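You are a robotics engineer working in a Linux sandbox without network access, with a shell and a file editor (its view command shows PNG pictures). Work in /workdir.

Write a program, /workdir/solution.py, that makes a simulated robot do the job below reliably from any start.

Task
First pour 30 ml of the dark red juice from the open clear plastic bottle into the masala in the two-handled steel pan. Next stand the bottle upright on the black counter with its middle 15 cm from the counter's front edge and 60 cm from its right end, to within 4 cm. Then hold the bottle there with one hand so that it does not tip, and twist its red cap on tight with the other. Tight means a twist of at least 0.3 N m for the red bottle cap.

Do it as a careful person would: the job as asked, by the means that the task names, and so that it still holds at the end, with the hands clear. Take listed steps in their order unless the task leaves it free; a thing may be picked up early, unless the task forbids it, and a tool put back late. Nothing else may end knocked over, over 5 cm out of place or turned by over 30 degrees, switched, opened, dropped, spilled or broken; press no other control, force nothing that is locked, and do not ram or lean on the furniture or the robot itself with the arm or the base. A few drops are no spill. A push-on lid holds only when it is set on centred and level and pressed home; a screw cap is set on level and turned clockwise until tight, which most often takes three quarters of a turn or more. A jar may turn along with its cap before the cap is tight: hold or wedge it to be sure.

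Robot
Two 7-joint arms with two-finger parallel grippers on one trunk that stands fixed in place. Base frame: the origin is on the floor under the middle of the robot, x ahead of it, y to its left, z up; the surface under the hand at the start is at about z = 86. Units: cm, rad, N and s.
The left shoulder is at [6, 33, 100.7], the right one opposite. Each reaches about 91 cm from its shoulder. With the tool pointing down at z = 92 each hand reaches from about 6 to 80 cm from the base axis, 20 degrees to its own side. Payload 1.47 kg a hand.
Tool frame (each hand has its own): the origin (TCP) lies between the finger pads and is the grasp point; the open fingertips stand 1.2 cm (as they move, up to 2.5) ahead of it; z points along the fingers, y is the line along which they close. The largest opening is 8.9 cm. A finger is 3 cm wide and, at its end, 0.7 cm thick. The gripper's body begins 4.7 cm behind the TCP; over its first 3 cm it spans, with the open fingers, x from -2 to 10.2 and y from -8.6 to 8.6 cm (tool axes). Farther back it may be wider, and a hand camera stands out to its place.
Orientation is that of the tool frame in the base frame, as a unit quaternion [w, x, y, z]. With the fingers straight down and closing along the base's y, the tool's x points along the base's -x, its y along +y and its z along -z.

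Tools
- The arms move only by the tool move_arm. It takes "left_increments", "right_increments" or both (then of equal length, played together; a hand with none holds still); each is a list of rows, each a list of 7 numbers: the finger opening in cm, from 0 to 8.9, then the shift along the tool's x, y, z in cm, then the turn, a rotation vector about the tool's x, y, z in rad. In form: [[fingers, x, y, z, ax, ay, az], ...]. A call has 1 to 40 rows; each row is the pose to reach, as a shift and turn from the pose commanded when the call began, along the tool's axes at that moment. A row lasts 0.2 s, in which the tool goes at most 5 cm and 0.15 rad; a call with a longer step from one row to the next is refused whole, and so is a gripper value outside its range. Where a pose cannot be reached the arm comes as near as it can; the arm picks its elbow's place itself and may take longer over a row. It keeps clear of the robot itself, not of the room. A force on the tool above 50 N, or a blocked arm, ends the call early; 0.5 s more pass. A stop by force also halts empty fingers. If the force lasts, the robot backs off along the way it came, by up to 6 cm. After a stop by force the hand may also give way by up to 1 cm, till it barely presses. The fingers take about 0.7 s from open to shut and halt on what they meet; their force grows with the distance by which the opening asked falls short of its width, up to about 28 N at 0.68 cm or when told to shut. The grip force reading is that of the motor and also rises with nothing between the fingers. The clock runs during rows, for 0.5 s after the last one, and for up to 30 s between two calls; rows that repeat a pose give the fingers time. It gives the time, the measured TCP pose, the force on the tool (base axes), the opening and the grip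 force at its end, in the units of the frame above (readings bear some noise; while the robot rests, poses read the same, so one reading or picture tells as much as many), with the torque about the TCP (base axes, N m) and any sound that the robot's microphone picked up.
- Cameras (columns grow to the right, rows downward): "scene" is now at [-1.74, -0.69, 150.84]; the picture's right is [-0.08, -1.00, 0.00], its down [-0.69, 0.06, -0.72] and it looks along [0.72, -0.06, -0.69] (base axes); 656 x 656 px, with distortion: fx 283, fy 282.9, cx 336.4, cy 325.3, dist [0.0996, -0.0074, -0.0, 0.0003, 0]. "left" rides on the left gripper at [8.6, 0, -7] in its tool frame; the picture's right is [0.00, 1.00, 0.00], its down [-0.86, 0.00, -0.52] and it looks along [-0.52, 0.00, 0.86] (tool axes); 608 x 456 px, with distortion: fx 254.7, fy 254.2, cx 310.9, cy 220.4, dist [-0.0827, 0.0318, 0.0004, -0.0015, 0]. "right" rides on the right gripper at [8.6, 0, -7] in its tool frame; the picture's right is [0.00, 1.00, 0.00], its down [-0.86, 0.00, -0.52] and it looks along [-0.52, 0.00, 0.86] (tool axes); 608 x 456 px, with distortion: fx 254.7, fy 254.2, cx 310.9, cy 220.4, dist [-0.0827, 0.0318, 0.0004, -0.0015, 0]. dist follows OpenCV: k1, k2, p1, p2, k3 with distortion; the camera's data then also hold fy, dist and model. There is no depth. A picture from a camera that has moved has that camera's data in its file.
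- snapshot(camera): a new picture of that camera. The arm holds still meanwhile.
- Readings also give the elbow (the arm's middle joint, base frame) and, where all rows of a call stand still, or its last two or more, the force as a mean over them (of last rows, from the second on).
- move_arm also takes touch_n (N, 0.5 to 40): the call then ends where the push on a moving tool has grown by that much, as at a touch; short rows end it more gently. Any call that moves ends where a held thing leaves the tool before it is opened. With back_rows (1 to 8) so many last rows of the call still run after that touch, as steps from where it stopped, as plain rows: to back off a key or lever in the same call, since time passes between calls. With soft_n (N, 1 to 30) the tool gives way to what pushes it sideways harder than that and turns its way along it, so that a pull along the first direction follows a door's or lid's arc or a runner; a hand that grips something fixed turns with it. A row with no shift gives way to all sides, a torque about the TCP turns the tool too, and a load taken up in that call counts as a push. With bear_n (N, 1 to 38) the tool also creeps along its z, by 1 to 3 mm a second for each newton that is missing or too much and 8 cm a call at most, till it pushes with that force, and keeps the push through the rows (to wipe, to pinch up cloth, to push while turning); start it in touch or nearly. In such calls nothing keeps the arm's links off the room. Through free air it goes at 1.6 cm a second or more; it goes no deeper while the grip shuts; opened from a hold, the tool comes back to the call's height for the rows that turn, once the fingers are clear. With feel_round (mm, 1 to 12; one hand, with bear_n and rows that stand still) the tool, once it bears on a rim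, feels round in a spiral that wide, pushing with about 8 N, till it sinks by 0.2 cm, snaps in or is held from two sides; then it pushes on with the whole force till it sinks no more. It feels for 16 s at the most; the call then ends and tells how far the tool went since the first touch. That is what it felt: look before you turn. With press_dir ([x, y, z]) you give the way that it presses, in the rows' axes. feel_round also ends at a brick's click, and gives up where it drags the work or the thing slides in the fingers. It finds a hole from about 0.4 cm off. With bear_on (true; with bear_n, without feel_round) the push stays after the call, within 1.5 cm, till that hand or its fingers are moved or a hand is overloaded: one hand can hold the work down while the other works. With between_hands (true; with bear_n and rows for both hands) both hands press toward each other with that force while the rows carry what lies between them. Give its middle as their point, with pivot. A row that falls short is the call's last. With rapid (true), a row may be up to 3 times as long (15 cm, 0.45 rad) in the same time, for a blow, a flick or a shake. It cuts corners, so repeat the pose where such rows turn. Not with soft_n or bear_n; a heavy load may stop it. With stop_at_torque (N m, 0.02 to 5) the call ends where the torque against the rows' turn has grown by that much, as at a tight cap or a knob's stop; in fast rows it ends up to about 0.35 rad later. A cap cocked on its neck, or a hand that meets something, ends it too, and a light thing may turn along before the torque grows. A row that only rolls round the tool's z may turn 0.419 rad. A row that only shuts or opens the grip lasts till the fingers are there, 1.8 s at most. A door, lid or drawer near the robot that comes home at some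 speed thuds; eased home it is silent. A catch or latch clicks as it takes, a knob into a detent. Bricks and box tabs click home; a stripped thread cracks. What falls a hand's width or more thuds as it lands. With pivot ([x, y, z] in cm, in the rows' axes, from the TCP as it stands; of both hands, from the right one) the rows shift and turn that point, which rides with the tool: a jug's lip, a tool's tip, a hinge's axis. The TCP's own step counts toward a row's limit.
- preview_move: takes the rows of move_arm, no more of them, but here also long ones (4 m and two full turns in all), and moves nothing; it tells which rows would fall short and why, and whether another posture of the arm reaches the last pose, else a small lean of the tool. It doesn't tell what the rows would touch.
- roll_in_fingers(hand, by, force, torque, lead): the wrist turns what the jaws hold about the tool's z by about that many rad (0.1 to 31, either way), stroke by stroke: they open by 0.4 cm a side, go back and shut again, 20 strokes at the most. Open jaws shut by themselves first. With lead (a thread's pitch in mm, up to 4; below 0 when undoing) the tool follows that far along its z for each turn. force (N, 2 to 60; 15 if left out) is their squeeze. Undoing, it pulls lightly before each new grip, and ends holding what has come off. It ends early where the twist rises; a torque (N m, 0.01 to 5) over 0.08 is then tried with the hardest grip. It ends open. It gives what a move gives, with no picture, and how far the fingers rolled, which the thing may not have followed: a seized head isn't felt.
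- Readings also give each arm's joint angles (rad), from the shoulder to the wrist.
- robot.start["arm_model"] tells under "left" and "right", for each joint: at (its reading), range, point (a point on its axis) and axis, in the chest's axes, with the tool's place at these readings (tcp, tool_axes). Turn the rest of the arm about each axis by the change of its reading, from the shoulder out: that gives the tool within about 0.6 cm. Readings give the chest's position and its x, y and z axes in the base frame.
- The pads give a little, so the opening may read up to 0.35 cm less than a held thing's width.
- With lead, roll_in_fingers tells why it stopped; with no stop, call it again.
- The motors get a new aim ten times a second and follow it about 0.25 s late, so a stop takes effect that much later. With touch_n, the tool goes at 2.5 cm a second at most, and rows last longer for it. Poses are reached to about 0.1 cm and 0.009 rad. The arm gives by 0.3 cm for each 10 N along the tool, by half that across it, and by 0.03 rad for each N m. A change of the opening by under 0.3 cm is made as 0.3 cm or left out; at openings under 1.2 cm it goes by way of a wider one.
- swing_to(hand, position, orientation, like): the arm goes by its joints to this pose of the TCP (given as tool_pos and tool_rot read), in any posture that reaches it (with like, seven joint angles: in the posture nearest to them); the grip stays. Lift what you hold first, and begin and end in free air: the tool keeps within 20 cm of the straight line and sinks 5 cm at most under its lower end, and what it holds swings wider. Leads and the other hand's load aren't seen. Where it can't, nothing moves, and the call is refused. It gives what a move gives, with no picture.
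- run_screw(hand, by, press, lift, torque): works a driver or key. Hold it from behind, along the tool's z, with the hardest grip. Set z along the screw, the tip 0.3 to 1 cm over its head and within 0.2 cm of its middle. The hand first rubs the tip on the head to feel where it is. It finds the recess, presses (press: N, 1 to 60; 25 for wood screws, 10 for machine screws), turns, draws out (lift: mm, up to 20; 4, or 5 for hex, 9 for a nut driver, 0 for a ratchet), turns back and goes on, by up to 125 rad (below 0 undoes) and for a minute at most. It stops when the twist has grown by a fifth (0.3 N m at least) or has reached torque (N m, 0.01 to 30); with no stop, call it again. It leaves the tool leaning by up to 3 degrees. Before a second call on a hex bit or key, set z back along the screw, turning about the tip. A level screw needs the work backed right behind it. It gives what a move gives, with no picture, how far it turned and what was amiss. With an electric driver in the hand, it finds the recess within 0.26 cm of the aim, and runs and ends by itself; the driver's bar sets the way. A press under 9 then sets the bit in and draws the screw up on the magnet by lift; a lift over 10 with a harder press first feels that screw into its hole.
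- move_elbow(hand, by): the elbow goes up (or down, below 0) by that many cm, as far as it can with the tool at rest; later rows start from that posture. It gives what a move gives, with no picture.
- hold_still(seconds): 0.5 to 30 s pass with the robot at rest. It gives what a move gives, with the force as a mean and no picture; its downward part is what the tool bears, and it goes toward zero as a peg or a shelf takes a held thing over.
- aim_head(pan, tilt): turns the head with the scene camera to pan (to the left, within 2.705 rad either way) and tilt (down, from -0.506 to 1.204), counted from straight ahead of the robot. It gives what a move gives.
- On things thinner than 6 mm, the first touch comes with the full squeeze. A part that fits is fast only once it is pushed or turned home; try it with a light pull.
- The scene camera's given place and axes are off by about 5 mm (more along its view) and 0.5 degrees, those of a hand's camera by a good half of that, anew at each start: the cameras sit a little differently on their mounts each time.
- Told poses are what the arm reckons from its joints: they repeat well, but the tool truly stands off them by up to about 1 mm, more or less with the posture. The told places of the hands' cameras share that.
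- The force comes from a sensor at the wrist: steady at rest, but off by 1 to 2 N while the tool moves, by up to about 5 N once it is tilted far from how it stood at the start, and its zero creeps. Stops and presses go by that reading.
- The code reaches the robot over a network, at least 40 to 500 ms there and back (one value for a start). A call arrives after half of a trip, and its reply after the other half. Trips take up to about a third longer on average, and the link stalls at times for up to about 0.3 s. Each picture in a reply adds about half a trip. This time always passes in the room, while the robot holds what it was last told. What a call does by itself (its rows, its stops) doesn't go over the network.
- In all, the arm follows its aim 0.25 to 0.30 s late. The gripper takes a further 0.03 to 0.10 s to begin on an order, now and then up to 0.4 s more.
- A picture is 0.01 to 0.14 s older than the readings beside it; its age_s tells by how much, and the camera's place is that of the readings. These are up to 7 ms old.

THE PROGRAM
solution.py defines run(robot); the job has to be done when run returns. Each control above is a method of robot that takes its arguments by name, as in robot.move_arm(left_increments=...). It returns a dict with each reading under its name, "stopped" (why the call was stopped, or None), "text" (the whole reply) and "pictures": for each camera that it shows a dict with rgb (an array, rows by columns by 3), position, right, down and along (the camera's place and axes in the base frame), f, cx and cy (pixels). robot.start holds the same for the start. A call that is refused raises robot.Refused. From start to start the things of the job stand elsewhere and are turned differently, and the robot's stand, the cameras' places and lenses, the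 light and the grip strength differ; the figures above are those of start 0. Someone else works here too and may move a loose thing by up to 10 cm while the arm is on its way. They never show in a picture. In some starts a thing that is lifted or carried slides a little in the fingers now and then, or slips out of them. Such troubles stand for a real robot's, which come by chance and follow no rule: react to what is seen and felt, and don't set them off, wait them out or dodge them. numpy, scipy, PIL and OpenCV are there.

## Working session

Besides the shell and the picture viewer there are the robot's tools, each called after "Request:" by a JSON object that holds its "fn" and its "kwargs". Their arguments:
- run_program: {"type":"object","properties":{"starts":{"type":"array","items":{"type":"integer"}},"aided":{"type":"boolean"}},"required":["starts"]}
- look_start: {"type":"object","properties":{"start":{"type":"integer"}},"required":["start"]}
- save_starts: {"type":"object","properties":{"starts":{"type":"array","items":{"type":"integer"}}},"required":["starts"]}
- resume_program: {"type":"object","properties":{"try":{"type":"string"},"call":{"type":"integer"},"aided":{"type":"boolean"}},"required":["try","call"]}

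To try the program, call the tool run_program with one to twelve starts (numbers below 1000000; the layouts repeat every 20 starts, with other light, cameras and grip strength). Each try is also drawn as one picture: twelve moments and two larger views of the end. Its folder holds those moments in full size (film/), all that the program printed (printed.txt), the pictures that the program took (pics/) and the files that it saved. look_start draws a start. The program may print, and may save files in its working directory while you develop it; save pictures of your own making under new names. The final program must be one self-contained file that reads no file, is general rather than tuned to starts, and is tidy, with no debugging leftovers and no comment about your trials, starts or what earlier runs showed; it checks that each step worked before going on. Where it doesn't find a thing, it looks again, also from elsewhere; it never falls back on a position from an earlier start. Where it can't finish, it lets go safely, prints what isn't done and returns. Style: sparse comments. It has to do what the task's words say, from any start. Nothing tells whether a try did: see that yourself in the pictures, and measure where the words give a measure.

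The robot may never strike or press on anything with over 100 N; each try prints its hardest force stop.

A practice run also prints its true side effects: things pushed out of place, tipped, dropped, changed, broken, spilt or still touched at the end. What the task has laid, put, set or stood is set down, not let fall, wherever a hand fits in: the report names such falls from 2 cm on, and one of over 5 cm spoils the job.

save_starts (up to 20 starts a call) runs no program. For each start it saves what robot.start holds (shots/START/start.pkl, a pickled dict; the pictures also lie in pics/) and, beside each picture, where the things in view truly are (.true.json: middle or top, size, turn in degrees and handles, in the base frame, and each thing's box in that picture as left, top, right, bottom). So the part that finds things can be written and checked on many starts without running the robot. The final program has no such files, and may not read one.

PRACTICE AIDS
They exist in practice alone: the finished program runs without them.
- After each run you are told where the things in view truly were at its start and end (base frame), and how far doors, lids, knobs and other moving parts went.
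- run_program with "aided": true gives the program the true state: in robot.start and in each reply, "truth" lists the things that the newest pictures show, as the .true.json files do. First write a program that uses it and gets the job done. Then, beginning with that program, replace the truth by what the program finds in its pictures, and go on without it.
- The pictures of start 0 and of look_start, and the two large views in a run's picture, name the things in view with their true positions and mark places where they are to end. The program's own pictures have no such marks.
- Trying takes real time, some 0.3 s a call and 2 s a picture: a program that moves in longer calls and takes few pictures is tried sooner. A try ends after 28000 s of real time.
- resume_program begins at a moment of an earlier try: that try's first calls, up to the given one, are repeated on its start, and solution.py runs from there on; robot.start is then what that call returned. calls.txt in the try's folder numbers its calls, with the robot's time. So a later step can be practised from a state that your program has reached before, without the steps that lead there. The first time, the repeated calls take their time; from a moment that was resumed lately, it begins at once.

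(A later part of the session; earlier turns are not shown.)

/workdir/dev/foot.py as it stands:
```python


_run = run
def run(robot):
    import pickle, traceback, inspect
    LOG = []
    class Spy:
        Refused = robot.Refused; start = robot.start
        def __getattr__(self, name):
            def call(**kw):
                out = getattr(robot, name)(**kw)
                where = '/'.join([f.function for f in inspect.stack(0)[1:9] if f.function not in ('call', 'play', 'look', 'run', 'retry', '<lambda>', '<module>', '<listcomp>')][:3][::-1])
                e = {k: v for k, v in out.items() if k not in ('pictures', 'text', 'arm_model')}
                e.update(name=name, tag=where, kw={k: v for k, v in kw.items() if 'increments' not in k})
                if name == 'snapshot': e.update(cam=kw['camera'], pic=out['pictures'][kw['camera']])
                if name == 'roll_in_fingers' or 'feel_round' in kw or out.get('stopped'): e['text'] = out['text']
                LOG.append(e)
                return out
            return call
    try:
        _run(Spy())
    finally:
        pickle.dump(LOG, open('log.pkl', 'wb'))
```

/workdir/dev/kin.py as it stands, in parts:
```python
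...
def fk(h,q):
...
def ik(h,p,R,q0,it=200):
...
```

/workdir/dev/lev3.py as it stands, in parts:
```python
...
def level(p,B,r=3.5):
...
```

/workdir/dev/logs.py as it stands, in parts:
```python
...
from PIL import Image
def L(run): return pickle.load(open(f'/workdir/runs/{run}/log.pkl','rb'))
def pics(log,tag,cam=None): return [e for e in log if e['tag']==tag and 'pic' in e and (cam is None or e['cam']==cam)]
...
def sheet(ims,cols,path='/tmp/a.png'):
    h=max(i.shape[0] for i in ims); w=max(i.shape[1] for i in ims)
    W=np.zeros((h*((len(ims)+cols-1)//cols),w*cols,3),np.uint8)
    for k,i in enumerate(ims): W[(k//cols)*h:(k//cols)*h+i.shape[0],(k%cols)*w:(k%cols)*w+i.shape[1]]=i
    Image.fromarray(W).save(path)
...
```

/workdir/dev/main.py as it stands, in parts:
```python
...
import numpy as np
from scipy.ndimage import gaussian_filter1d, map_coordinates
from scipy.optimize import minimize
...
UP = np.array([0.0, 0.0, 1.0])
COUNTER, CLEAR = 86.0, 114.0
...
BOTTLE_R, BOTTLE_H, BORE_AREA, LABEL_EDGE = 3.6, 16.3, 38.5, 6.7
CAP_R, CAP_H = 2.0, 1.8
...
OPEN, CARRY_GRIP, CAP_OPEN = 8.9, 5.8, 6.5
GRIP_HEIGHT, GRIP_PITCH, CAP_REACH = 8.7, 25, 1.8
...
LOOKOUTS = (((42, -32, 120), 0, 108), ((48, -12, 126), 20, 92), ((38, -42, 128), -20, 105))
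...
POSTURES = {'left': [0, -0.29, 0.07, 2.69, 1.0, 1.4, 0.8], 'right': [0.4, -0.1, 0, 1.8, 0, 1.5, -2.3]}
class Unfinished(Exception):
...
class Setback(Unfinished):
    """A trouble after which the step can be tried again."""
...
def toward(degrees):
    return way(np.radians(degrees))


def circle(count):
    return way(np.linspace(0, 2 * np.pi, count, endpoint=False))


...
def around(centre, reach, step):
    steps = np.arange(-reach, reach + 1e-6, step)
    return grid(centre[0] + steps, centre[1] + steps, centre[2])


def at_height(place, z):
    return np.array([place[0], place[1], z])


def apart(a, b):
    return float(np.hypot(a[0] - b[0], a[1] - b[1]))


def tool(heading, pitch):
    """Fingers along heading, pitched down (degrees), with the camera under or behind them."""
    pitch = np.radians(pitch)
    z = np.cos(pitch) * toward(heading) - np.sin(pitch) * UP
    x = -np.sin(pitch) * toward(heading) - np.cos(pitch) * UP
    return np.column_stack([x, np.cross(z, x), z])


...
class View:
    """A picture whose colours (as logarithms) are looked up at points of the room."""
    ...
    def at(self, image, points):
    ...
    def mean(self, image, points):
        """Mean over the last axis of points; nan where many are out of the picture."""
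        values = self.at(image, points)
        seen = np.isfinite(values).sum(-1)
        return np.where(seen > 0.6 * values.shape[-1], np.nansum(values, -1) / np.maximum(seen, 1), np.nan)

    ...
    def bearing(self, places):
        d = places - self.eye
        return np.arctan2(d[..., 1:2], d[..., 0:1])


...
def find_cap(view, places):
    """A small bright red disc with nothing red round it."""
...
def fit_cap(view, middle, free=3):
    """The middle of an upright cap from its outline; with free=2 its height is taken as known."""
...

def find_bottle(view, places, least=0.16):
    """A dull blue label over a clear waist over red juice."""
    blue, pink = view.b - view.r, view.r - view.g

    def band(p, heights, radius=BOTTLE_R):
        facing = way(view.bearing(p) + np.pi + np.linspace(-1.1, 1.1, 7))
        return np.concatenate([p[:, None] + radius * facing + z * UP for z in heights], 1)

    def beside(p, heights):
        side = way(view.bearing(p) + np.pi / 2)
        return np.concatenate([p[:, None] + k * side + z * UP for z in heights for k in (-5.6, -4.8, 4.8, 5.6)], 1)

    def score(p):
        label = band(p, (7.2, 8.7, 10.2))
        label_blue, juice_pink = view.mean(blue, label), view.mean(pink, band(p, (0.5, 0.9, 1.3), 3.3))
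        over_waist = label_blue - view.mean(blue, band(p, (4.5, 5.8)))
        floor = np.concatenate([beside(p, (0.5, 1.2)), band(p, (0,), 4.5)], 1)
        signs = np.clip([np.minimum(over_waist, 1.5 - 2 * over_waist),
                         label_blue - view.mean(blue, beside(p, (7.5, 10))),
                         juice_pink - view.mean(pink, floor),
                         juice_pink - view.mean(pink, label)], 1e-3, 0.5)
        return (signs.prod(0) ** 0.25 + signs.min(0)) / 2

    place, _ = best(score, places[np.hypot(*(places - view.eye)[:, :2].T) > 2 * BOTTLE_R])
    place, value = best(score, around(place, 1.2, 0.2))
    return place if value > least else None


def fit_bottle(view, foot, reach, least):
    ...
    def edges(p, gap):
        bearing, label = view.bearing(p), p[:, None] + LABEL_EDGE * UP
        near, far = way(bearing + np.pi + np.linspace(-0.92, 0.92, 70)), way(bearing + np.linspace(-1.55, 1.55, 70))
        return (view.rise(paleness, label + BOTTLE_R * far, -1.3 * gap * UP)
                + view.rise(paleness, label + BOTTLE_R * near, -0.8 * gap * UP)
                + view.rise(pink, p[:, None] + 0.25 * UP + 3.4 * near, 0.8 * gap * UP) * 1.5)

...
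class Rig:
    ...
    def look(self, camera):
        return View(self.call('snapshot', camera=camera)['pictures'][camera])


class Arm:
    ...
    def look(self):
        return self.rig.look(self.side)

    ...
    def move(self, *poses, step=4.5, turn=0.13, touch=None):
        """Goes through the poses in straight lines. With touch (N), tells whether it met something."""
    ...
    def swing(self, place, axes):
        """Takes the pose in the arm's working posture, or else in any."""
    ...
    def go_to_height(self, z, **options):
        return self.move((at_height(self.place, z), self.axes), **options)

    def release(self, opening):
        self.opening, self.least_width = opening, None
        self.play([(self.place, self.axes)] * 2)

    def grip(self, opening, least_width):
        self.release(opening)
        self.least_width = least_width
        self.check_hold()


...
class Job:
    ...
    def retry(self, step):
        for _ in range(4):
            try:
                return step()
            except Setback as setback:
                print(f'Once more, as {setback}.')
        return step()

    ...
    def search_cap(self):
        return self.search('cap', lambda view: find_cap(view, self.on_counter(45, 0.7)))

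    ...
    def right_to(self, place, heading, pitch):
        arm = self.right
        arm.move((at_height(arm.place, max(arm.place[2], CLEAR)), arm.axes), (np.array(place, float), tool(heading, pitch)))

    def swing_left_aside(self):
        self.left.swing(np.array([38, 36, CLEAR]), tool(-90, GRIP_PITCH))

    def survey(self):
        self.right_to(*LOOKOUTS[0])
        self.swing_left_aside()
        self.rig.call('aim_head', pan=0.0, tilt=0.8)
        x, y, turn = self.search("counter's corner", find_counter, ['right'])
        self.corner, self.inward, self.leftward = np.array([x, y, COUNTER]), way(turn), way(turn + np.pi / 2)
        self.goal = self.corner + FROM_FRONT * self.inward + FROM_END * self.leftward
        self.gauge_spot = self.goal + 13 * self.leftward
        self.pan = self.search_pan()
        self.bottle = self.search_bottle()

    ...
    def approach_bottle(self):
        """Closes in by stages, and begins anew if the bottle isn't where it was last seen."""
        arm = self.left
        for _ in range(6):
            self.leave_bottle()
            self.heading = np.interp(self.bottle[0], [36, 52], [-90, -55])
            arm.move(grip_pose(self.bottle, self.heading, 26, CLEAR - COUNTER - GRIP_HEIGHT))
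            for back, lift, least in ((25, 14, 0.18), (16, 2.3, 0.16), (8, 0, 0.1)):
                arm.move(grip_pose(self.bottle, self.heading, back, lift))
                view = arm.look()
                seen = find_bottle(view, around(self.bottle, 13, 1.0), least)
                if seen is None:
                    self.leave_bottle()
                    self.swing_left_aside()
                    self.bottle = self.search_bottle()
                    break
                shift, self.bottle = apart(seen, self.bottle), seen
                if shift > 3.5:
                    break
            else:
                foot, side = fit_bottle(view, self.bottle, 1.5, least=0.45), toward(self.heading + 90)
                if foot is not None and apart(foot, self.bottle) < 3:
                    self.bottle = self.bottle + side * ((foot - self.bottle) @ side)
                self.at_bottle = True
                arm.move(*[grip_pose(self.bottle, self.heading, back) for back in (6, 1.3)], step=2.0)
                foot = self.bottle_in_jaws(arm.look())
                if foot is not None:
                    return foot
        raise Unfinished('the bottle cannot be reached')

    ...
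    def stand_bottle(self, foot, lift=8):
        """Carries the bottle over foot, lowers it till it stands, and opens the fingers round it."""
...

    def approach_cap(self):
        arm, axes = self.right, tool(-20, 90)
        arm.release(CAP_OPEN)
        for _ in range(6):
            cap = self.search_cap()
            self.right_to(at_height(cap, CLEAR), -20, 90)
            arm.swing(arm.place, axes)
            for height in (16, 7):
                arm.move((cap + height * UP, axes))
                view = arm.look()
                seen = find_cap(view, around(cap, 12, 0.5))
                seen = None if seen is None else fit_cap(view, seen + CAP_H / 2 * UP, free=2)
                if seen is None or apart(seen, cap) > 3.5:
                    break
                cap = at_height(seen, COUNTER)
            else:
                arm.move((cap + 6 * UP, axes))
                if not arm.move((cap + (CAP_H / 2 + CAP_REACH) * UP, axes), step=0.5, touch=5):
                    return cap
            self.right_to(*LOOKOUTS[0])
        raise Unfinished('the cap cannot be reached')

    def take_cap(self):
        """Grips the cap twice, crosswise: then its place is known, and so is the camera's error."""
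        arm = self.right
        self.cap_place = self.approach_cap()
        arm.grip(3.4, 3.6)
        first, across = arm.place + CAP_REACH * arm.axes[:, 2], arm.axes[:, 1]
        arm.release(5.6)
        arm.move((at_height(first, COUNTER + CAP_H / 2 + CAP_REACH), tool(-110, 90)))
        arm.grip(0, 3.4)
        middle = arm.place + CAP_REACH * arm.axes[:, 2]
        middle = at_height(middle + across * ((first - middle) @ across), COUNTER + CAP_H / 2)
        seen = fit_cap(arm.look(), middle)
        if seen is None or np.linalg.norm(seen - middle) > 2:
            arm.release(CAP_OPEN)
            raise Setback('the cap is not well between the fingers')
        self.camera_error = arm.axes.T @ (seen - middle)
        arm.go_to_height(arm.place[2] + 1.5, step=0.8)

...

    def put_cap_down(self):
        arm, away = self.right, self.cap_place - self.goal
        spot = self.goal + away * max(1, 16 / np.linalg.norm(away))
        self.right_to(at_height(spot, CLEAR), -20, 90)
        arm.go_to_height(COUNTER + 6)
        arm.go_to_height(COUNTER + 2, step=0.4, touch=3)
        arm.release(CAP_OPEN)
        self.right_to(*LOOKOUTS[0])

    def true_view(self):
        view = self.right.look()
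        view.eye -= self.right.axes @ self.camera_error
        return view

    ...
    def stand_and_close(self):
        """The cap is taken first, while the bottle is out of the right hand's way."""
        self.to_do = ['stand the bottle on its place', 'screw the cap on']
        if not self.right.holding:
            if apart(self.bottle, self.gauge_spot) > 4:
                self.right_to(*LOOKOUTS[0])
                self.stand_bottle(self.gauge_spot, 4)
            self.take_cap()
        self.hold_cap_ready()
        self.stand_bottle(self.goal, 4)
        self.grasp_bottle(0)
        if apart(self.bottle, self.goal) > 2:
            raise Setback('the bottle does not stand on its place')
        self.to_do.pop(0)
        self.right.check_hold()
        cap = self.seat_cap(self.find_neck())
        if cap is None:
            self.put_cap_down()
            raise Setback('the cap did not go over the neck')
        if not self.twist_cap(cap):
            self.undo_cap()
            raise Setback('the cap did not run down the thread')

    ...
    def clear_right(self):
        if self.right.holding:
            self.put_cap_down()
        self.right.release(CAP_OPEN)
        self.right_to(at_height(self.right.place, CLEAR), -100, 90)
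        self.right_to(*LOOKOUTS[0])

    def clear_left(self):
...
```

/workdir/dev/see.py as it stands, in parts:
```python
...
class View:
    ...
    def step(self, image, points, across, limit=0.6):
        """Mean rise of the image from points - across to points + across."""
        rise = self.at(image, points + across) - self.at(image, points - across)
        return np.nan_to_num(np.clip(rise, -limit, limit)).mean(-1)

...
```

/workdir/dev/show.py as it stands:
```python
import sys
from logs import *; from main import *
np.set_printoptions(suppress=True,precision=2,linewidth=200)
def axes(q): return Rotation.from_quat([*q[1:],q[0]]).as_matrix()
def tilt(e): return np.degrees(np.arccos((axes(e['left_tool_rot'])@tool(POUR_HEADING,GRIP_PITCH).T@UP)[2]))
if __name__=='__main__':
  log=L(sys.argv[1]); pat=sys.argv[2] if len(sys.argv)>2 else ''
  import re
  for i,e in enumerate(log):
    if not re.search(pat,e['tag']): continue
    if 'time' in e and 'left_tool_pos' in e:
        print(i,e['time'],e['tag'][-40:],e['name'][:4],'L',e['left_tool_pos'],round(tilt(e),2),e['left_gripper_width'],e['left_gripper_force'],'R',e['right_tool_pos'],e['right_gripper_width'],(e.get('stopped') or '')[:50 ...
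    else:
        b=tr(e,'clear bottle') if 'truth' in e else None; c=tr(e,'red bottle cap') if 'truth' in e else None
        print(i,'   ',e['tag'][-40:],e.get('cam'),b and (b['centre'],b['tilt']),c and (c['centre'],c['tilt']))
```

View /workdir/runs/022_start1818/film.png

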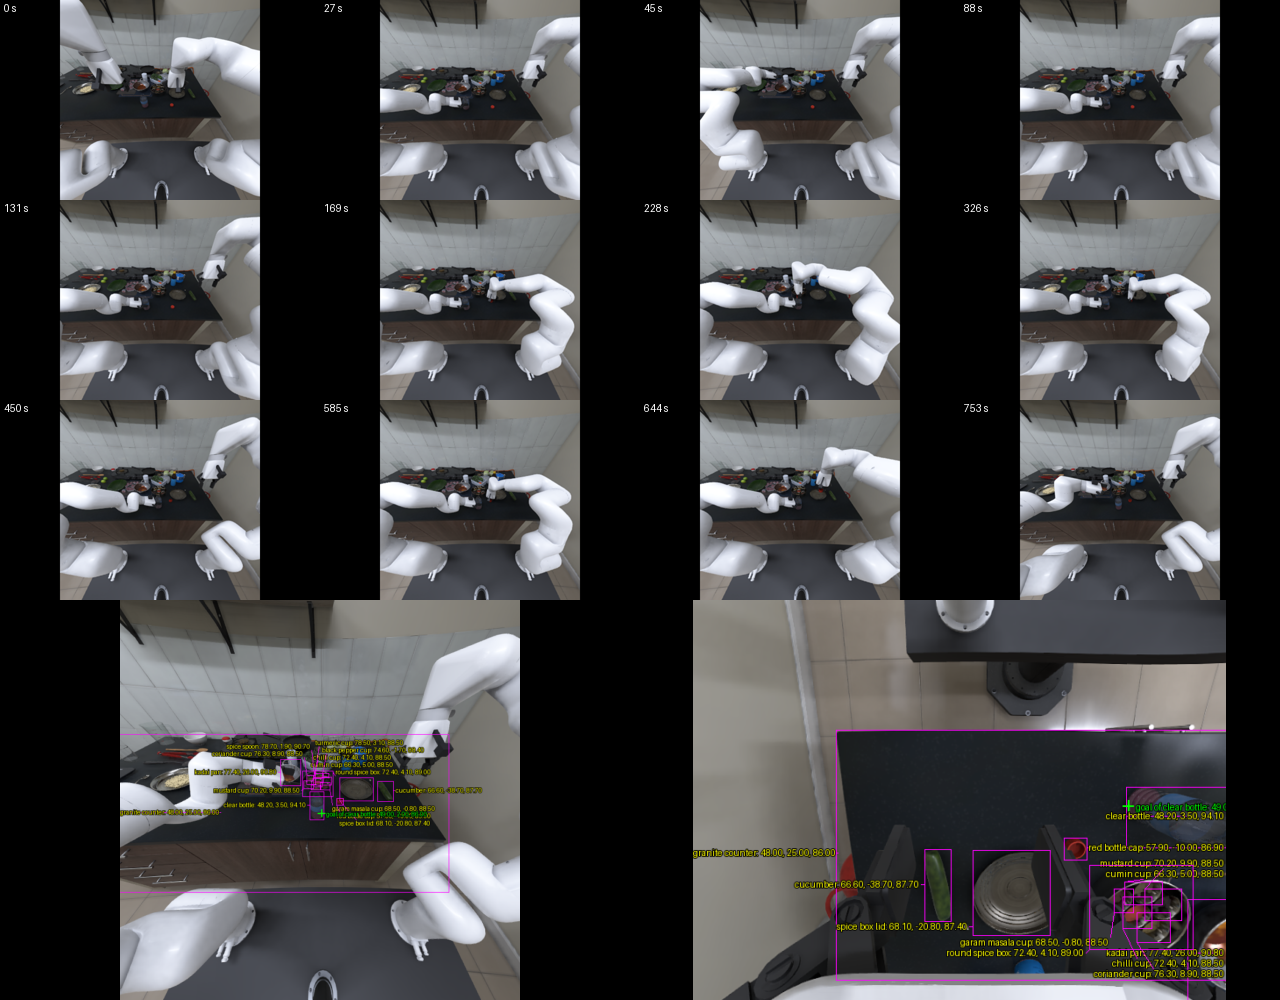

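```bash
cd /workdir/dev; cat p6.py | head -30; cat > c1.py <<'E'
import sys,glob,os
from logs import *; from main import *
np.set_printoptions(suppress=True,precision=2,linewidth=200)
def ax(q): return Rotation.from_quat([*q[1:],q[0]]).as_matrix()
for d in sorted(sum([glob.glob(f'../runs/{a}*') for a in sys.argv[1:]],[])):
    run=os.path.basename(d); log=L(run); out=[]; base=None; lifts=[]
    for i,e in enumerate(log):
        if 'right_tool_pos' in e: last=e
        if e['name']=='move_arm' and 'stand_bottle' in e['tag'] and e.get('stopped') and 'force' in e['stopped']: lifts.append(round(e['left_tool_pos'][2]-94.7,1))
        if 'pic' in e and e['cam']=='right' and (e['tag'].endswith('take_cap') or 'find_neck' in e['tag'] and len(out)<2):
            p,R=np.array(last['right_tool_pos']),ax(last['right_tool_rot'])
            c=fit_cap(View(e['pic']),p+CAP_REACH*R[:,2])
            c=None if c is None else R.T@(c-p)
            if e['tag'].endswith('take_cap'): base=c
            else: out.append(None if c is None or base is None else c-base)
    print(run.ljust(16),out[0] if out else None,lifts)
E
python c1.py 012 017 018 022
```

```text
import sys,glob,os
from show import *
for p in sorted(sum([glob.glob(f'/workdir/runs/{a}*') for a in sys.argv[1:]],[])):
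    run=os.path.basename(p); log=L(run)
    print(run,[e['left_tool_pos'][2] for e in log if 'stand_bottle' in e['tag'] and 'touch_n' in e['kw']], [e['left_gripper_width'] for e in log if e['tag'].endswith('grip/release') and 'bottle' in e['tag']])
012_start101     [0.14 0.21 0.01] [0.1, 0.1, 0.0]
012_start1010    [ 0.02 -0.1  -0.  ] [0.1, 0.1, 0.1]
012_start1111    [ 0.   -0.13  0.  ] [0.1, 0.1, 0.2, 0.1]
012_start1212    [0.18 0.2  0.01] [0.1, -0.0, 0.1]
012_start202     [-0.05 -0.19 -0.1 ] [0.1, 0.1, 0.1]
012_start303     [0.08 0.25 0.04] [0.1, 0.1, 0.1, 0.0, 0.1]
012_start404     [ 0.76 -0.19 -0.06] [0.2, 0.2, 0.1]
012_start505     [0.08 0.11 0.03] [0.1, 0.1, 0.0, 0.1, 0.1]
012_start606     [-0.1   0.13  0.01] [0.2, 1.3, 1.3, 0.1]
012_start707     [ 0.22 -0.06 -0.06] [0.1, 1.1, 1.1, 0.1]
012_start808     [-0.04  0.16 -0.01] [0.1, 0.1, 0.0, 0.5, 0.4]
012_start909     [ 0.08  0.14 -0.05] [0.0, 0.2, 0.1, 0.1]
017_start1313    [-0.14 -0.1  -0.01] [0.0, 0.0, 0.0]
017_start1414    [-0.   -0.12 -0.24] [0.1, 1.5, 1.4, 0.4]
017_start1515    [ 0.09 -0.28  0.85] [0.1, 0.4, 0.0]
017_start1616    [ 0.16 -0.01 -0.05] [0.1, 0.0, 0.1]
017_start1717    [-0.    0.17 -0.04] [0.2, 0.8, 0.8, 0.1]
017_start1818    [ 0.14  0.09 -0.05] [0.0, 0.7, 0.6, 0.4, 0.4]
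017_start1919    [ 0.08  0.3  -0.53] [0.1, 1.8, 1.8, 0.1]
017_start2020    [-0.14 -0.01 -0.  ] [0.0, 0.1, 0.1]
017_start2121    [ 0.25 -0.1   0.01] [0.2, 0.1, 0.0, 0.1]
017_start2222    [-0.17 -0.13  0.85] [0.0, 0.1, 0.2]
017_start2323    [ 0.11 -0.17 -0.04] [0.1, 0.3, 0.1]
017_start2424    [ 0.21 -0.17  0.04] [0.2, 0.3, 0.1]
018_start1414    [ 0.04 -0.13  0.93] [0.2, 0.4, 0.4, 0.1, 0.1]
018_start1818    None [-0.0, 0.5, 0.5, 0.3]
018_start2424    [ 0.13 -0.18  0.06] [0.1, 0.3, 0.1, 0.1]
022_start1818    [ 0.16  0.13 -0.07] [0.6, 0.6, 1.1, 1.1, 0.3, 0.0, 0.1, 0.5, 0.5, -0.0, 0.0, 0.0, 0.1]
022_start2222    [-0.08 -0.14  0.03] [0.1, 0.5, 0.5, 0.1]
022_start2518    [ 0.16 -0.06  0.07] [0.2, 0.1, 0.1, 0.1, 0.2]
022_start2601    [-0.08 -0.25  0.07] [0.1, 0.0, 0.1]
022_start2607    [-0.    0.15 -0.02] [0.1, 0.1, 0.1]
022_start2612    [0.01 0.2  0.02] [0.1, 0.1, 0.1]
```

```bash
cd /workdir/dev; cat > c2.py <<'E'
import sys
from logs import *; from main import *
def px(v,P):
    ys,xs=np.mgrid[:v.light.shape[0],:v.light.shape[1]].astype(float)
    return v.at(xs,P[None])[0],v.at(ys,P[None])[0]
def ax(q): return Rotation.from_quat([*q[1:],q[0]]).as_matrix()
ims=[]
for run,rng in (('022_start1818',range(80,112)),('022_start2601',range(50,75))):
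    log=L(run)
    for i,e in enumerate(log):
        if 'right_tool_pos' in e: last=e
        if i in rng and 'pic' in e and e['cam']=='right' and 'cap' in e['tag']:
            v=View(e['pic']); p=np.array(last['right_tool_pos']); u,w=px(v,at_height(p,87))
            a=e['pic']['rgb'][max(int(w)-50,0):int(w)+50,int(u)-60:int(u)+60]
            ims.append(cv2.resize(a,None,fx=2.5,fy=2.5,interpolation=cv2.INTER_CUBIC)); print(run,i,e['tag'],p)
sheet(ims,3)
E
python c2.py
```

```text
022_start1818 82 stand_and_close/take_cap/approach_cap [ 47.86 -10.62 101.99]
022_start1818 84 stand_and_close/take_cap/approach_cap [ 48.07 -11.67  93.01]
022_start1818 91 stand_and_close/take_cap [ 48.12 -11.56  88.67]
022_start1818 100 stand_and_close/take_cap/approach_cap [ 56.9  -10.53 102.16]
022_start1818 102 stand_and_close/take_cap/approach_cap [ 57.44 -11.1   92.91]
022_start1818 109 stand_and_close/take_cap [ 57.38 -11.2   88.72]
022_start2601 57 stand_and_close/take_cap/approach_cap [ 43.03 -12.58 101.95]
022_start2601 59 stand_and_close/take_cap/approach_cap [ 43.46 -12.02  93.08]
022_start2601 66 stand_and_close/take_cap [ 43.32 -12.09  88.71]
```

View /tmp/a.png

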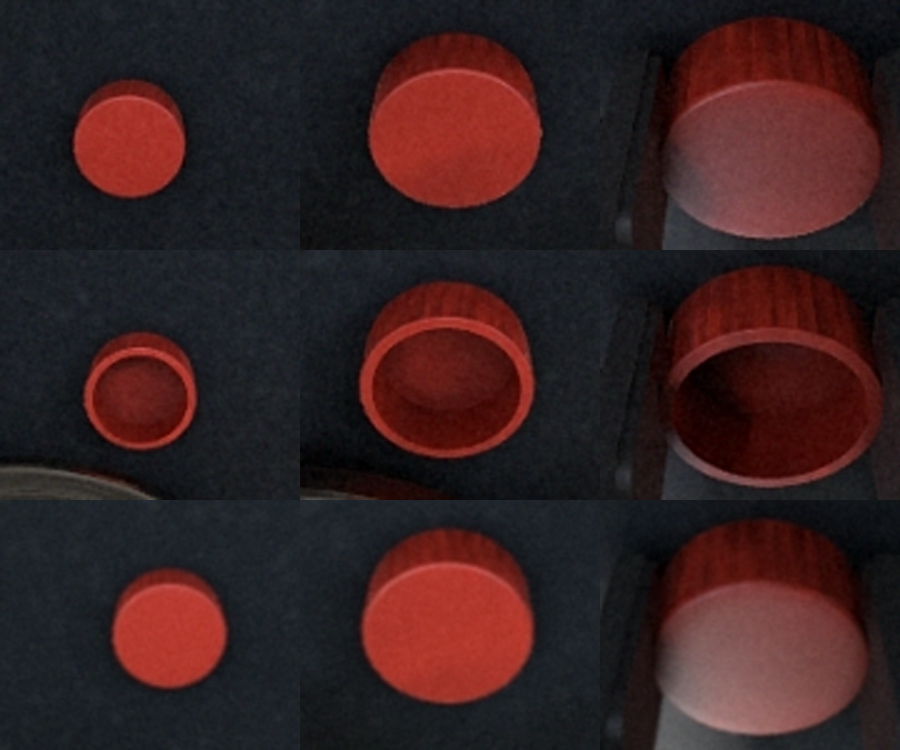

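```bash
cd /workdir/dev; cat > k3.py <<'E'
from kin import *
import main
np.set_printoptions(suppress=True,precision=2,linewidth=200)
def follow(q,p0,R0,p1,R1,n=20):
    sp=Rot.from_matrix(R0.T@R1).as_rotvec()
    for k in np.arange(1,n+1)/n:
        q=ik('right',p0+k*(p1-p0),R0@Rot.from_rotvec(k*sp).as_matrix(),q)
        if q is None: return None
    return q
for hd in (-90,-110):
  for g in ([39,-25],[49,-25],[39,-12],[49,-12]):
    p=np.array([*g,112.]); R=main.tool(-25,90)
    q=ik('right',p,R,main.POSTURES['right'])
    for pitch in (90,62,152,62,152,90):
        p1=np.array([*g,89.]); R1=main.tool(hd,pitch); q=follow(q,p,R,p1,R1); p,R=p1,R1
        if q is None: print('   fail'); break
        if pitch!=90: print(hd,g,pitch,q,fk('right',q)[2][3].round(),fk('right',q)[2][5].round())
E
python k3.py | awk 'NR%4==3||NR%4==0'
```

```text
-90 [39, -25] 62 [ 0.11 -0.17  0.37  2.46 -0.42  1.11 -0.85] [  6. -31. 130.] [ 33. -18. 113.]
-90 [39, -25] 152 [ 0.22 -0.01 -0.57  2.55  1.01  1.35 -2.57] [ 11. -35. 130.] [ 35. -44. 106.]
-90 [49, -25] 62 [ 0.39  0.13  0.01  2.14 -0.5   1.13 -0.9 ] [ 14. -30. 129.] [ 43. -18. 113.]
-90 [49, -25] 152 [-0.03  0.26 -0.26  2.21  1.09  1.41 -2.5 ] [ 18. -35. 128.] [ 44. -44. 106.]
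-90 [39, -12] 62 [ 0.4   0.1   0.37  2.16 -0.4   1.27 -0.6 ] [ 12. -28. 129.] [ 35.  -6. 114.]
-90 [39, -12] 152 [ 0.39 -0.07 -0.31  2.63  1.33  1.11 -2.49] [  9. -33. 130.] [ 34. -31. 106.]
-90 [49, -12] 62 [ 0.6   0.33  0.03  1.86 -0.42  1.29 -0.75] [ 18. -25. 127.] [ 44.  -5. 113.]
-90 [49, -12] 152 [ 0.09  0.21 -0.04  2.29  1.3   1.16 -2.43] [ 17. -32. 128.] [ 44. -31. 106.]
-110 [39, -25] 62 [ 0.05 -0.06  0.4   2.34 -0.33  1.24 -0.61] [  9. -31. 130.] [ 37. -18. 114.]
-110 [39, -25] 152 [ 0.37 -0.31 -0.71  2.8   1.18  0.99 -2.45] [  3. -38. 130.] [ 28. -41. 106.]
-110 [49, -25] 62 [ 0.35  0.22  0.01  2.   -0.38  1.28 -0.68] [ 17. -29. 128.] [ 47. -17. 114.]
-110 [49, -25] 152 [ 0.08  0.07 -0.34  2.47  1.36  1.14 -2.47] [ 13. -34. 130.] [ 38. -41. 106.]
-110 [39, -12] 62 [ 0.37  0.18  0.35  2.05 -0.29  1.37 -0.37] [ 15. -28. 129.] [ 38.  -6. 114.]
-110 [39, -12] 152 [ 0.66 -0.29 -0.44  2.82  1.72  0.75 -2.51] [  4. -37. 130.] [ 28. -28. 106.]
-110 [49, -12] 62 [ 0.56  0.42  0.03  1.71 -0.3   1.43 -0.52] [ 20. -24. 125.] [ 47.  -5. 114.]
-110 [49, -12] 152 [ 0.23  0.05 -0.09  2.5   1.68  0.9  -2.45] [ 13. -32. 130.] [ 38. -28. 106.]
```

```bash
cd /workdir/dev; cp main.py main_v4.py; python - <<'E'
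s=open('main.py').read()
def rep(a,b):
    global s
    assert s.count(a)==1,(s.count(a),a)
    s=s.replace(a,b)
rep('''def find_bottle(view''','''def cap_lie(view, place):
    """The cap's middle and axis, from the widths of its red patch. The axis is UP, -UP (hollow up) or level."""
    points = around(place + 1.4 * UP, 4.5, 0.08)
    red = np.nan_to_num(view.at(view.redness, points))
    patch = points[red > 0.25 * red.max()]
    sight = patch.mean(0) - view.eye
    across = np.cross(sight, circle(24))
    across /= np.linalg.norm(across, axis=1, keepdims=True)
    axes = np.vstack([UP, circle(120)])
    along = np.abs(axes @ across.T)
    widths = 2 * CAP_R * np.sqrt(1 - along ** 2) + CAP_H * along
    axis = axes[np.argmin(np.std(widths - np.ptp(patch @ across.T, axis=0), axis=1))]
    if not axis[2]:
        return view.eye + sight * (COUNTER + CAP_R - view.eye[2]) / sight[2], axis
    middle = fit_cap(view, place + CAP_H / 2 * UP, free=2)
    if middle is None:
        return None, axis
    rim, inside = (view.mean(view.r, middle + radius * circle(24) + CAP_H / 2 * UP) for radius in (CAP_R - 0.18, 1.3))
    return middle, -UP if rim - inside > 0.15 else UP


def find_bottle(view''')
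a=s.index('    def approach_cap(self):'); b=s.index('    def take_cap(self):')
s=s[:a]+'''    def make_room(self, cap):
        """Stands the bottle well to the left of the cap."""
        spot = self.goal + np.clip((cap - self.goal) @ self.leftward + 21, 13, 33) * self.leftward
        if (spot - self.bottle) @ self.leftward > 3:
            self.right_to(*LOOKOUTS[0])
            self.stand_bottle(spot)

    def approach_cap(self):
        """Brings the open fingers round the cap, and gives the cap's axis."""
        arm, axes = self.right, tool(-20, 90)
        arm.release(CAP_OPEN)
        for _ in range(6):
            cap = self.search_cap()
            self.make_room(cap)
            self.right_to(at_height(cap, CLEAR), -20, 90)
            arm.swing(arm.place, axes)
            for height in (16, 7.5):
                arm.move((cap + height * UP, axes))
                view = arm.look()
                seen = find_cap(view, around(cap, 12, 0.5))
                seen, axis = (None, None) if seen is None else cap_lie(view, seen)
                if seen is None or apart(seen, cap) > 3.5:
                    break
                cap = at_height(seen, COUNTER)
            else:
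                heading = -20 if axis[2] else (np.degrees(np.arctan2(axis[1], axis[0])) + 170) % 180 - 170
                arm.move((cap + 7 * UP, tool(heading, 90)))
                if not arm.go_to_height(COUNTER + CAP_H / 2 + CAP_REACH, step=0.5, touch=5):
                    return axis
            self.withdraw_right()
        raise Unfinished('the cap cannot be reached')

    def put_cap_down(self, heading=-20):
        arm = self.right
        self.right_to(at_height(self.cap_spot, CLEAR), heading, 90)
        arm.go_to_height(COUNTER + 6)
        arm.go_to_height(COUNTER + 2, step=0.4, touch=3)
        arm.release(5.2)

    def tumble_cap(self, start, end, hold):
        """A quarter turn on the cap's spot. Its middle is at hold (tool frame), and goes from height start to end."""
        def pose(height, pitch):
            return self.cap_spot + height * UP - tool(-90, pitch) @ hold, tool(-90, pitch)

        arm = self.right
        arm.move(pose(start + 0.8, 62))
        arm.move(pose(start, 62), step=0.4, touch=3)
        arm.grip(0, 3.4)
        arm.move(pose(4, 62), pose(4, 152))
        arm.move(pose(end - 1, 152), step=0.4, touch=3)
        arm.release(5.2)

    def turn_cap_over(self, axis):
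        self.right.grip(0, 3.4)
        self.put_cap_down(heading=-90)
        if axis[2]:
            self.tumble_cap(CAP_H / 2, CAP_R, hold=(0.4, 0, 2.1))
        self.tumble_cap(CAP_R, CAP_H / 2, hold=(-0.9, 0, 1.8))
        self.withdraw_right()

'''+s[b:]
rep('''        self.cap_place = self.approach_cap()
        arm.grip(3.4, 3.6)
''','''        axis = self.approach_cap()
        if axis[2] < 1:
            self.turn_cap_over(axis)
            raise Setback('the cap did not lie upright')
        arm.grip(3.4, 3.6)
''')
a=s.index('    def put_cap_down(self):'); b=s.index('    def true_view(self):')
s=s[:a]+s[b:]
rep('''        self.gauge_spot = self.goal + 13 * self.leftward
''','''        self.gauge_spot, self.cap_spot = self.goal + 13 * self.leftward, self.goal - 16 * self.leftward
''')
rep('''            if apart(self.bottle, self.gauge_spot) > 4:
                self.right_to(*LOOKOUTS[0])
                self.stand_bottle(self.gauge_spot, 4)
''','')
rep('''            self.put_cap_down()
            raise Setback('the cap did not go''','''            self.put_cap_down()
            self.withdraw_right()
            raise Setback('the cap did not go''')
rep('''        self.right_to(at_height(self.right.place, CLEAR), -100, 90)
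        self.right_to(*LOOKOUTS[0])
''','''        self.withdraw_right()
''')
rep('''    def swing_left_aside(self):''','''    def withdraw_right(self):
        self.right_to(at_height(self.right.place, CLEAR), -80, 90)
        self.right_to(*LOOKOUTS[0])

    def swing_left_aside(self):''')
rep('''        for _ in range(4):
            try:
                return step()''','''        for _ in range(6):
            try:
                return step()''')
open('main.py','w').write(s)
E
cat > c3.py <<'E'
import sys,glob,os,time
from logs import *; from main import *
import main
np.set_printoptions(suppress=True,precision=2,linewidth=200)
src=open('main.py').read(); a=src.index('def cap_lie'); b=src.index('def find_bottle')
exec(src[a:b].replace("    axis = axes[","    global ERR,HOL; ERR=np.std(widths - np.ptp(patch @ across.T, axis=0), axis=1); HOL=np.nan\n    axis = axes[").replace("    return middle, -UP","    HOL=rim-inside\n    return middle, -UP"))
rows=[]
for d in sorted(sum([glob.glob(f'../runs/{a}*') for a in sys.argv[1:]],[])):
    run=os.path.basename(d); log=L(run)
    for i,e in enumerate(log):
        if 'right_tool_pos' in e: last=e
        if 'pic' in e and e['cam']=='right' and e['tag'].endswith('approach_cap'):
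            v=View(e['pic']); p=np.array(last['right_tool_pos']); s=find_cap(v,around(at_height(p,86),12,0.5))
            if s is None: print(run,i,'none'); continue
            m,ax=cap_lie(v,s); rows.append((p[2],ERR[0],ERR[1:].min(),HOL,ax[2]))
            if ax[2]<1: print(run,i,round(p[2]),m,ax,ERR[0].round(3),ERR[1:].min().round(3),round(HOL,2))
R=np.array(rows)
for lo in (True,False):
    Q=R[((R[:,0]<97)==lo)&(R[:,4]==1)]
    if len(Q): print(lo,len(Q),'flat err max',Q[:,1].max(),'side err min',Q[:,2].min(),'margin',(Q[:,2]-Q[:,1]).min(),'hollow',Q[:,3].min(),Q[:,3].max())
E
python c3.py 012 017 018 022
```

```text
022_start1818 100 102 [ 57.35 -11.16  86.9 ] [-0. -0. -1.] 0.073 0.433 0.37
022_start1818 102 93 [ 56.83 -11.    88.  ] [-0.78 -0.63  0.  ] 0.605 0.371 nan
022_start1818 177 102 [ 57.49 -10.7   86.9 ] [-0. -0. -1.] 0.068 0.426 0.37
022_start1818 179 93 [ 57.57 -10.72  86.9 ] [-0. -0. -1.] 0.094 0.191 0.5
022_start1818 255 102 [ 57.74 -10.17  86.9 ] [-0. -0. -1.] 0.066 0.451 0.4
022_start1818 257 93 [ 57.79 -10.23  86.9 ] [-0. -0. -1.] 0.097 0.2 0.48
022_start1818 332 102 [57.88 -9.84 86.9 ] [-0. -0. -1.] 0.08 0.431 0.39
022_start1818 334 93 [57.91 -9.9  86.9 ] [-0. -0. -1.] 0.088 0.2 0.52
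True 33 flat err max 0.10272486782249231 side err min 0.17493930993455886 margin 0.07251867795819958 hollow -0.21713765462239554 -0.015998522440592744
False 33 flat err max 0.09344237975097809 side err min 0.3900005425144464 margin 0.3095504270516017 hollow -0.19416268666585257 -0.06284586588541696
```

```bash
cd /workdir/dev; python - <<'E'
s=open('main.py').read()
def rep(a,b):
    global s
    assert s.count(a)==1,(s.count(a),a)
    s=s.replace(a,b)
a=s.index('def cap_lie'); b=s.index('def find_bottle')
s=s[:a]+'''def red_patch(view, middle):
    """The points of the level plane through middle at which the cap is seen."""
    points = around(middle, 4.5, 0.075)
    red = np.nan_to_num(view.at(view.redness, points)).reshape(121, 121)
    parts = label(red >= 0.25 * red.max())[0].ravel()
    return points[parts == np.argmax(np.bincount(parts[parts > 0]))]


def cap_axis(view, place):
    """How the cap lies, seen from well above: UP, -UP with its dark hollow up, or level on its side."""
    patch = red_patch(view, place + CAP_R * UP)
    across = np.cross(patch.mean(0) - view.eye, circle(24))
    across /= np.linalg.norm(across, axis=1, keepdims=True)
    axes = np.vstack([UP, circle(120)])
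    along = np.abs(axes @ across.T)
    widths = 2 * CAP_R * np.sqrt(1 - along ** 2) + CAP_H * along
    axis = axes[np.argmin(np.std(widths - np.ptp(patch @ across.T, axis=0), axis=1))]
    usual, brightest = np.percentile(view.at(view.r, patch), [60, 97])
    return -axis if brightest - usual > 0.16 else axis


'''+s[b:]
rep('gaussian_filter1d, map_coordinates','gaussian_filter1d, label, map_coordinates')
rep('''            for height in (16, 7.5):
''','''            axis = None
            for height in (16, 7):
''')
rep('''                seen, axis = (None, None) if seen is None else cap_lie(view, seen)
''','''                if seen is not None:
                    axis = cap_axis(view, seen) if axis is None else axis
                    seen = (fit_cap(view, seen + CAP_H / 2 * UP, free=2) if axis[2]
                            else red_patch(view, seen + CAP_R * UP).mean(0))
''')
s=s.replace('''        label = band(p, (7.2, 8.7, 10.2))
        label_blue, juice_pink = view.mean(blue, label),''','''        sleeve = band(p, (7.2, 8.7, 10.2))
        label_blue, juice_pink = view.mean(blue, sleeve),''').replace('juice_pink - view.mean(pink, label)]','juice_pink - view.mean(pink, sleeve)]')
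s=s.replace('bearing, label = view.bearing(p), p[:, None] + LABEL_EDGE * UP','bearing, hem = view.bearing(p), p[:, None] + LABEL_EDGE * UP').replace('paleness, label + BOTTLE_R','paleness, hem + BOTTLE_R')
open('main.py','w').write(s)
E
grep -n "label" main.py
cat > c3.py <<'E'
import sys,glob,os,time
from logs import *; from main import *
np.set_printoptions(suppress=True,precision=2,linewidth=200)
src=open('main.py').read(); a=src.index('def cap_axis'); b=src.index('def find_bottle')
exec(src[a:b].replace("    return -axis","    global ERR,HOL; ERR=np.std(widths - np.ptp(patch @ across.T, axis=0), axis=1); HOL=brightest-usual\n    return -axis"))
rows=[]
for d in sorted(sum([glob.glob(f'../runs/{a}*') for a in sys.argv[1:]],[])):
    run=os.path.basename(d)
    if not os.path.exists(d+'/log.pkl'): continue
    log=L(run)
    for i,e in enumerate(log):
        if 'right_tool_pos' in e: last=e
        if 'pic' in e and e['cam']=='right' and e['tag'].endswith('approach_cap') and last['right_tool_pos'][2]>97:
            v=View(e['pic']); p=np.array(last['right_tool_pos']); s=find_cap(v,around(at_height(p,86),12,0.5))
            if s is None: print(run,i,'none'); continue
            ax=cap_axis(v,s); rows.append((p[2],ERR[0],ERR[1:].min(),HOL,ax[2]))
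            if ax[2]<1: print(run,i,round(p[2]),s,ax,ERR[0].round(3),ERR[1:].min().round(3),round(HOL,2))
R=np.array(rows); Q=R[R[:,4]==1]
print(len(Q),'flat err max',Q[:,1].max(),'side err min',Q[:,2].min(),'margin',(Q[:,2]-Q[:,1]).min(),'hollow',Q[:,3].min(),Q[:,3].max())
E
python c3.py 01 022
```

```text
7:from scipy.ndimage import gaussian_filter1d, label, map_coordinates
231:    parts = label(red >= 0.25 * red.max())[0].ravel()
249:    """A dull blue label over a clear waist over red juice."""
262:        label_blue, juice_pink = view.mean(blue, sleeve), view.mean(pink, band(p, (0.5, 0.9, 1.3), 3.3))
263:        over_waist = label_blue - view.mean(blue, band(p, (4.5, 5.8)))
266:                         label_blue - view.mean(blue, beside(p, (7.5, 10))),
277:    """The standing bottle's foot from the lower edges of its label and its juice, seen from close by."""
022_start1818 100 102 [ 57.4  -11.53  86.  ] [-0. -0. -1.] 0.075 0.421 0.37
022_start1818 177 102 [ 57.45 -11.35  86.  ] [-0. -0. -1.] 0.074 0.42 0.37
022_start1818 255 102 [57.54 -9.95 86.  ] [-0. -0. -1.] 0.066 0.449 0.38
022_start1818 332 102 [ 58.12 -10.06  86.  ] [-0. -0. -1.] 0.074 0.442 0.37
39 flat err max 0.092088619484569 side err min 0.39338397413290044 margin 0.31818285637128435 hollow 0.007719993591308594 0.04322512149810809
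```

```bash
cd /workdir/dev; cat > t_drop.py <<'E'

MODE = 'lift'
def _pour(self):
    self.stand_bottle(self.gauge_spot)
Job.pour = _pour
def _drop(self, where):
    if MODE == where and not hasattr(self, 'dropped'):
        self.dropped = True
        arm = self.right
        rng = np.random.default_rng(int(abs(self.rig.robot.start['right_tool_pos'][0]) * 1000))
        if where == 'lift':
            arm.go_to_height(CLEAR - 4)
            arm.move((arm.place, Rotation.from_rotvec(rng.uniform(0.2, 0.6) * toward(rng.uniform(0, 360))).as_matrix() @ arm.axes))
        arm.release(5.0)
        arm.grip(0, 3.4)
_ready = Job.hold_cap_ready
def hold_cap_ready(self):
    _drop(self, 'lift'); _ready(self)
Job.hold_cap_ready = hold_cap_ready
_seat = Job.seat_cap
def seat_cap(self, neck):
    _drop(self, 'neck'); return _seat(self, neck)
Job.seat_cap = seat_cap
E
cat main.py t_drop.py foot.py > ../solution.py
```

```text
(no output)
```

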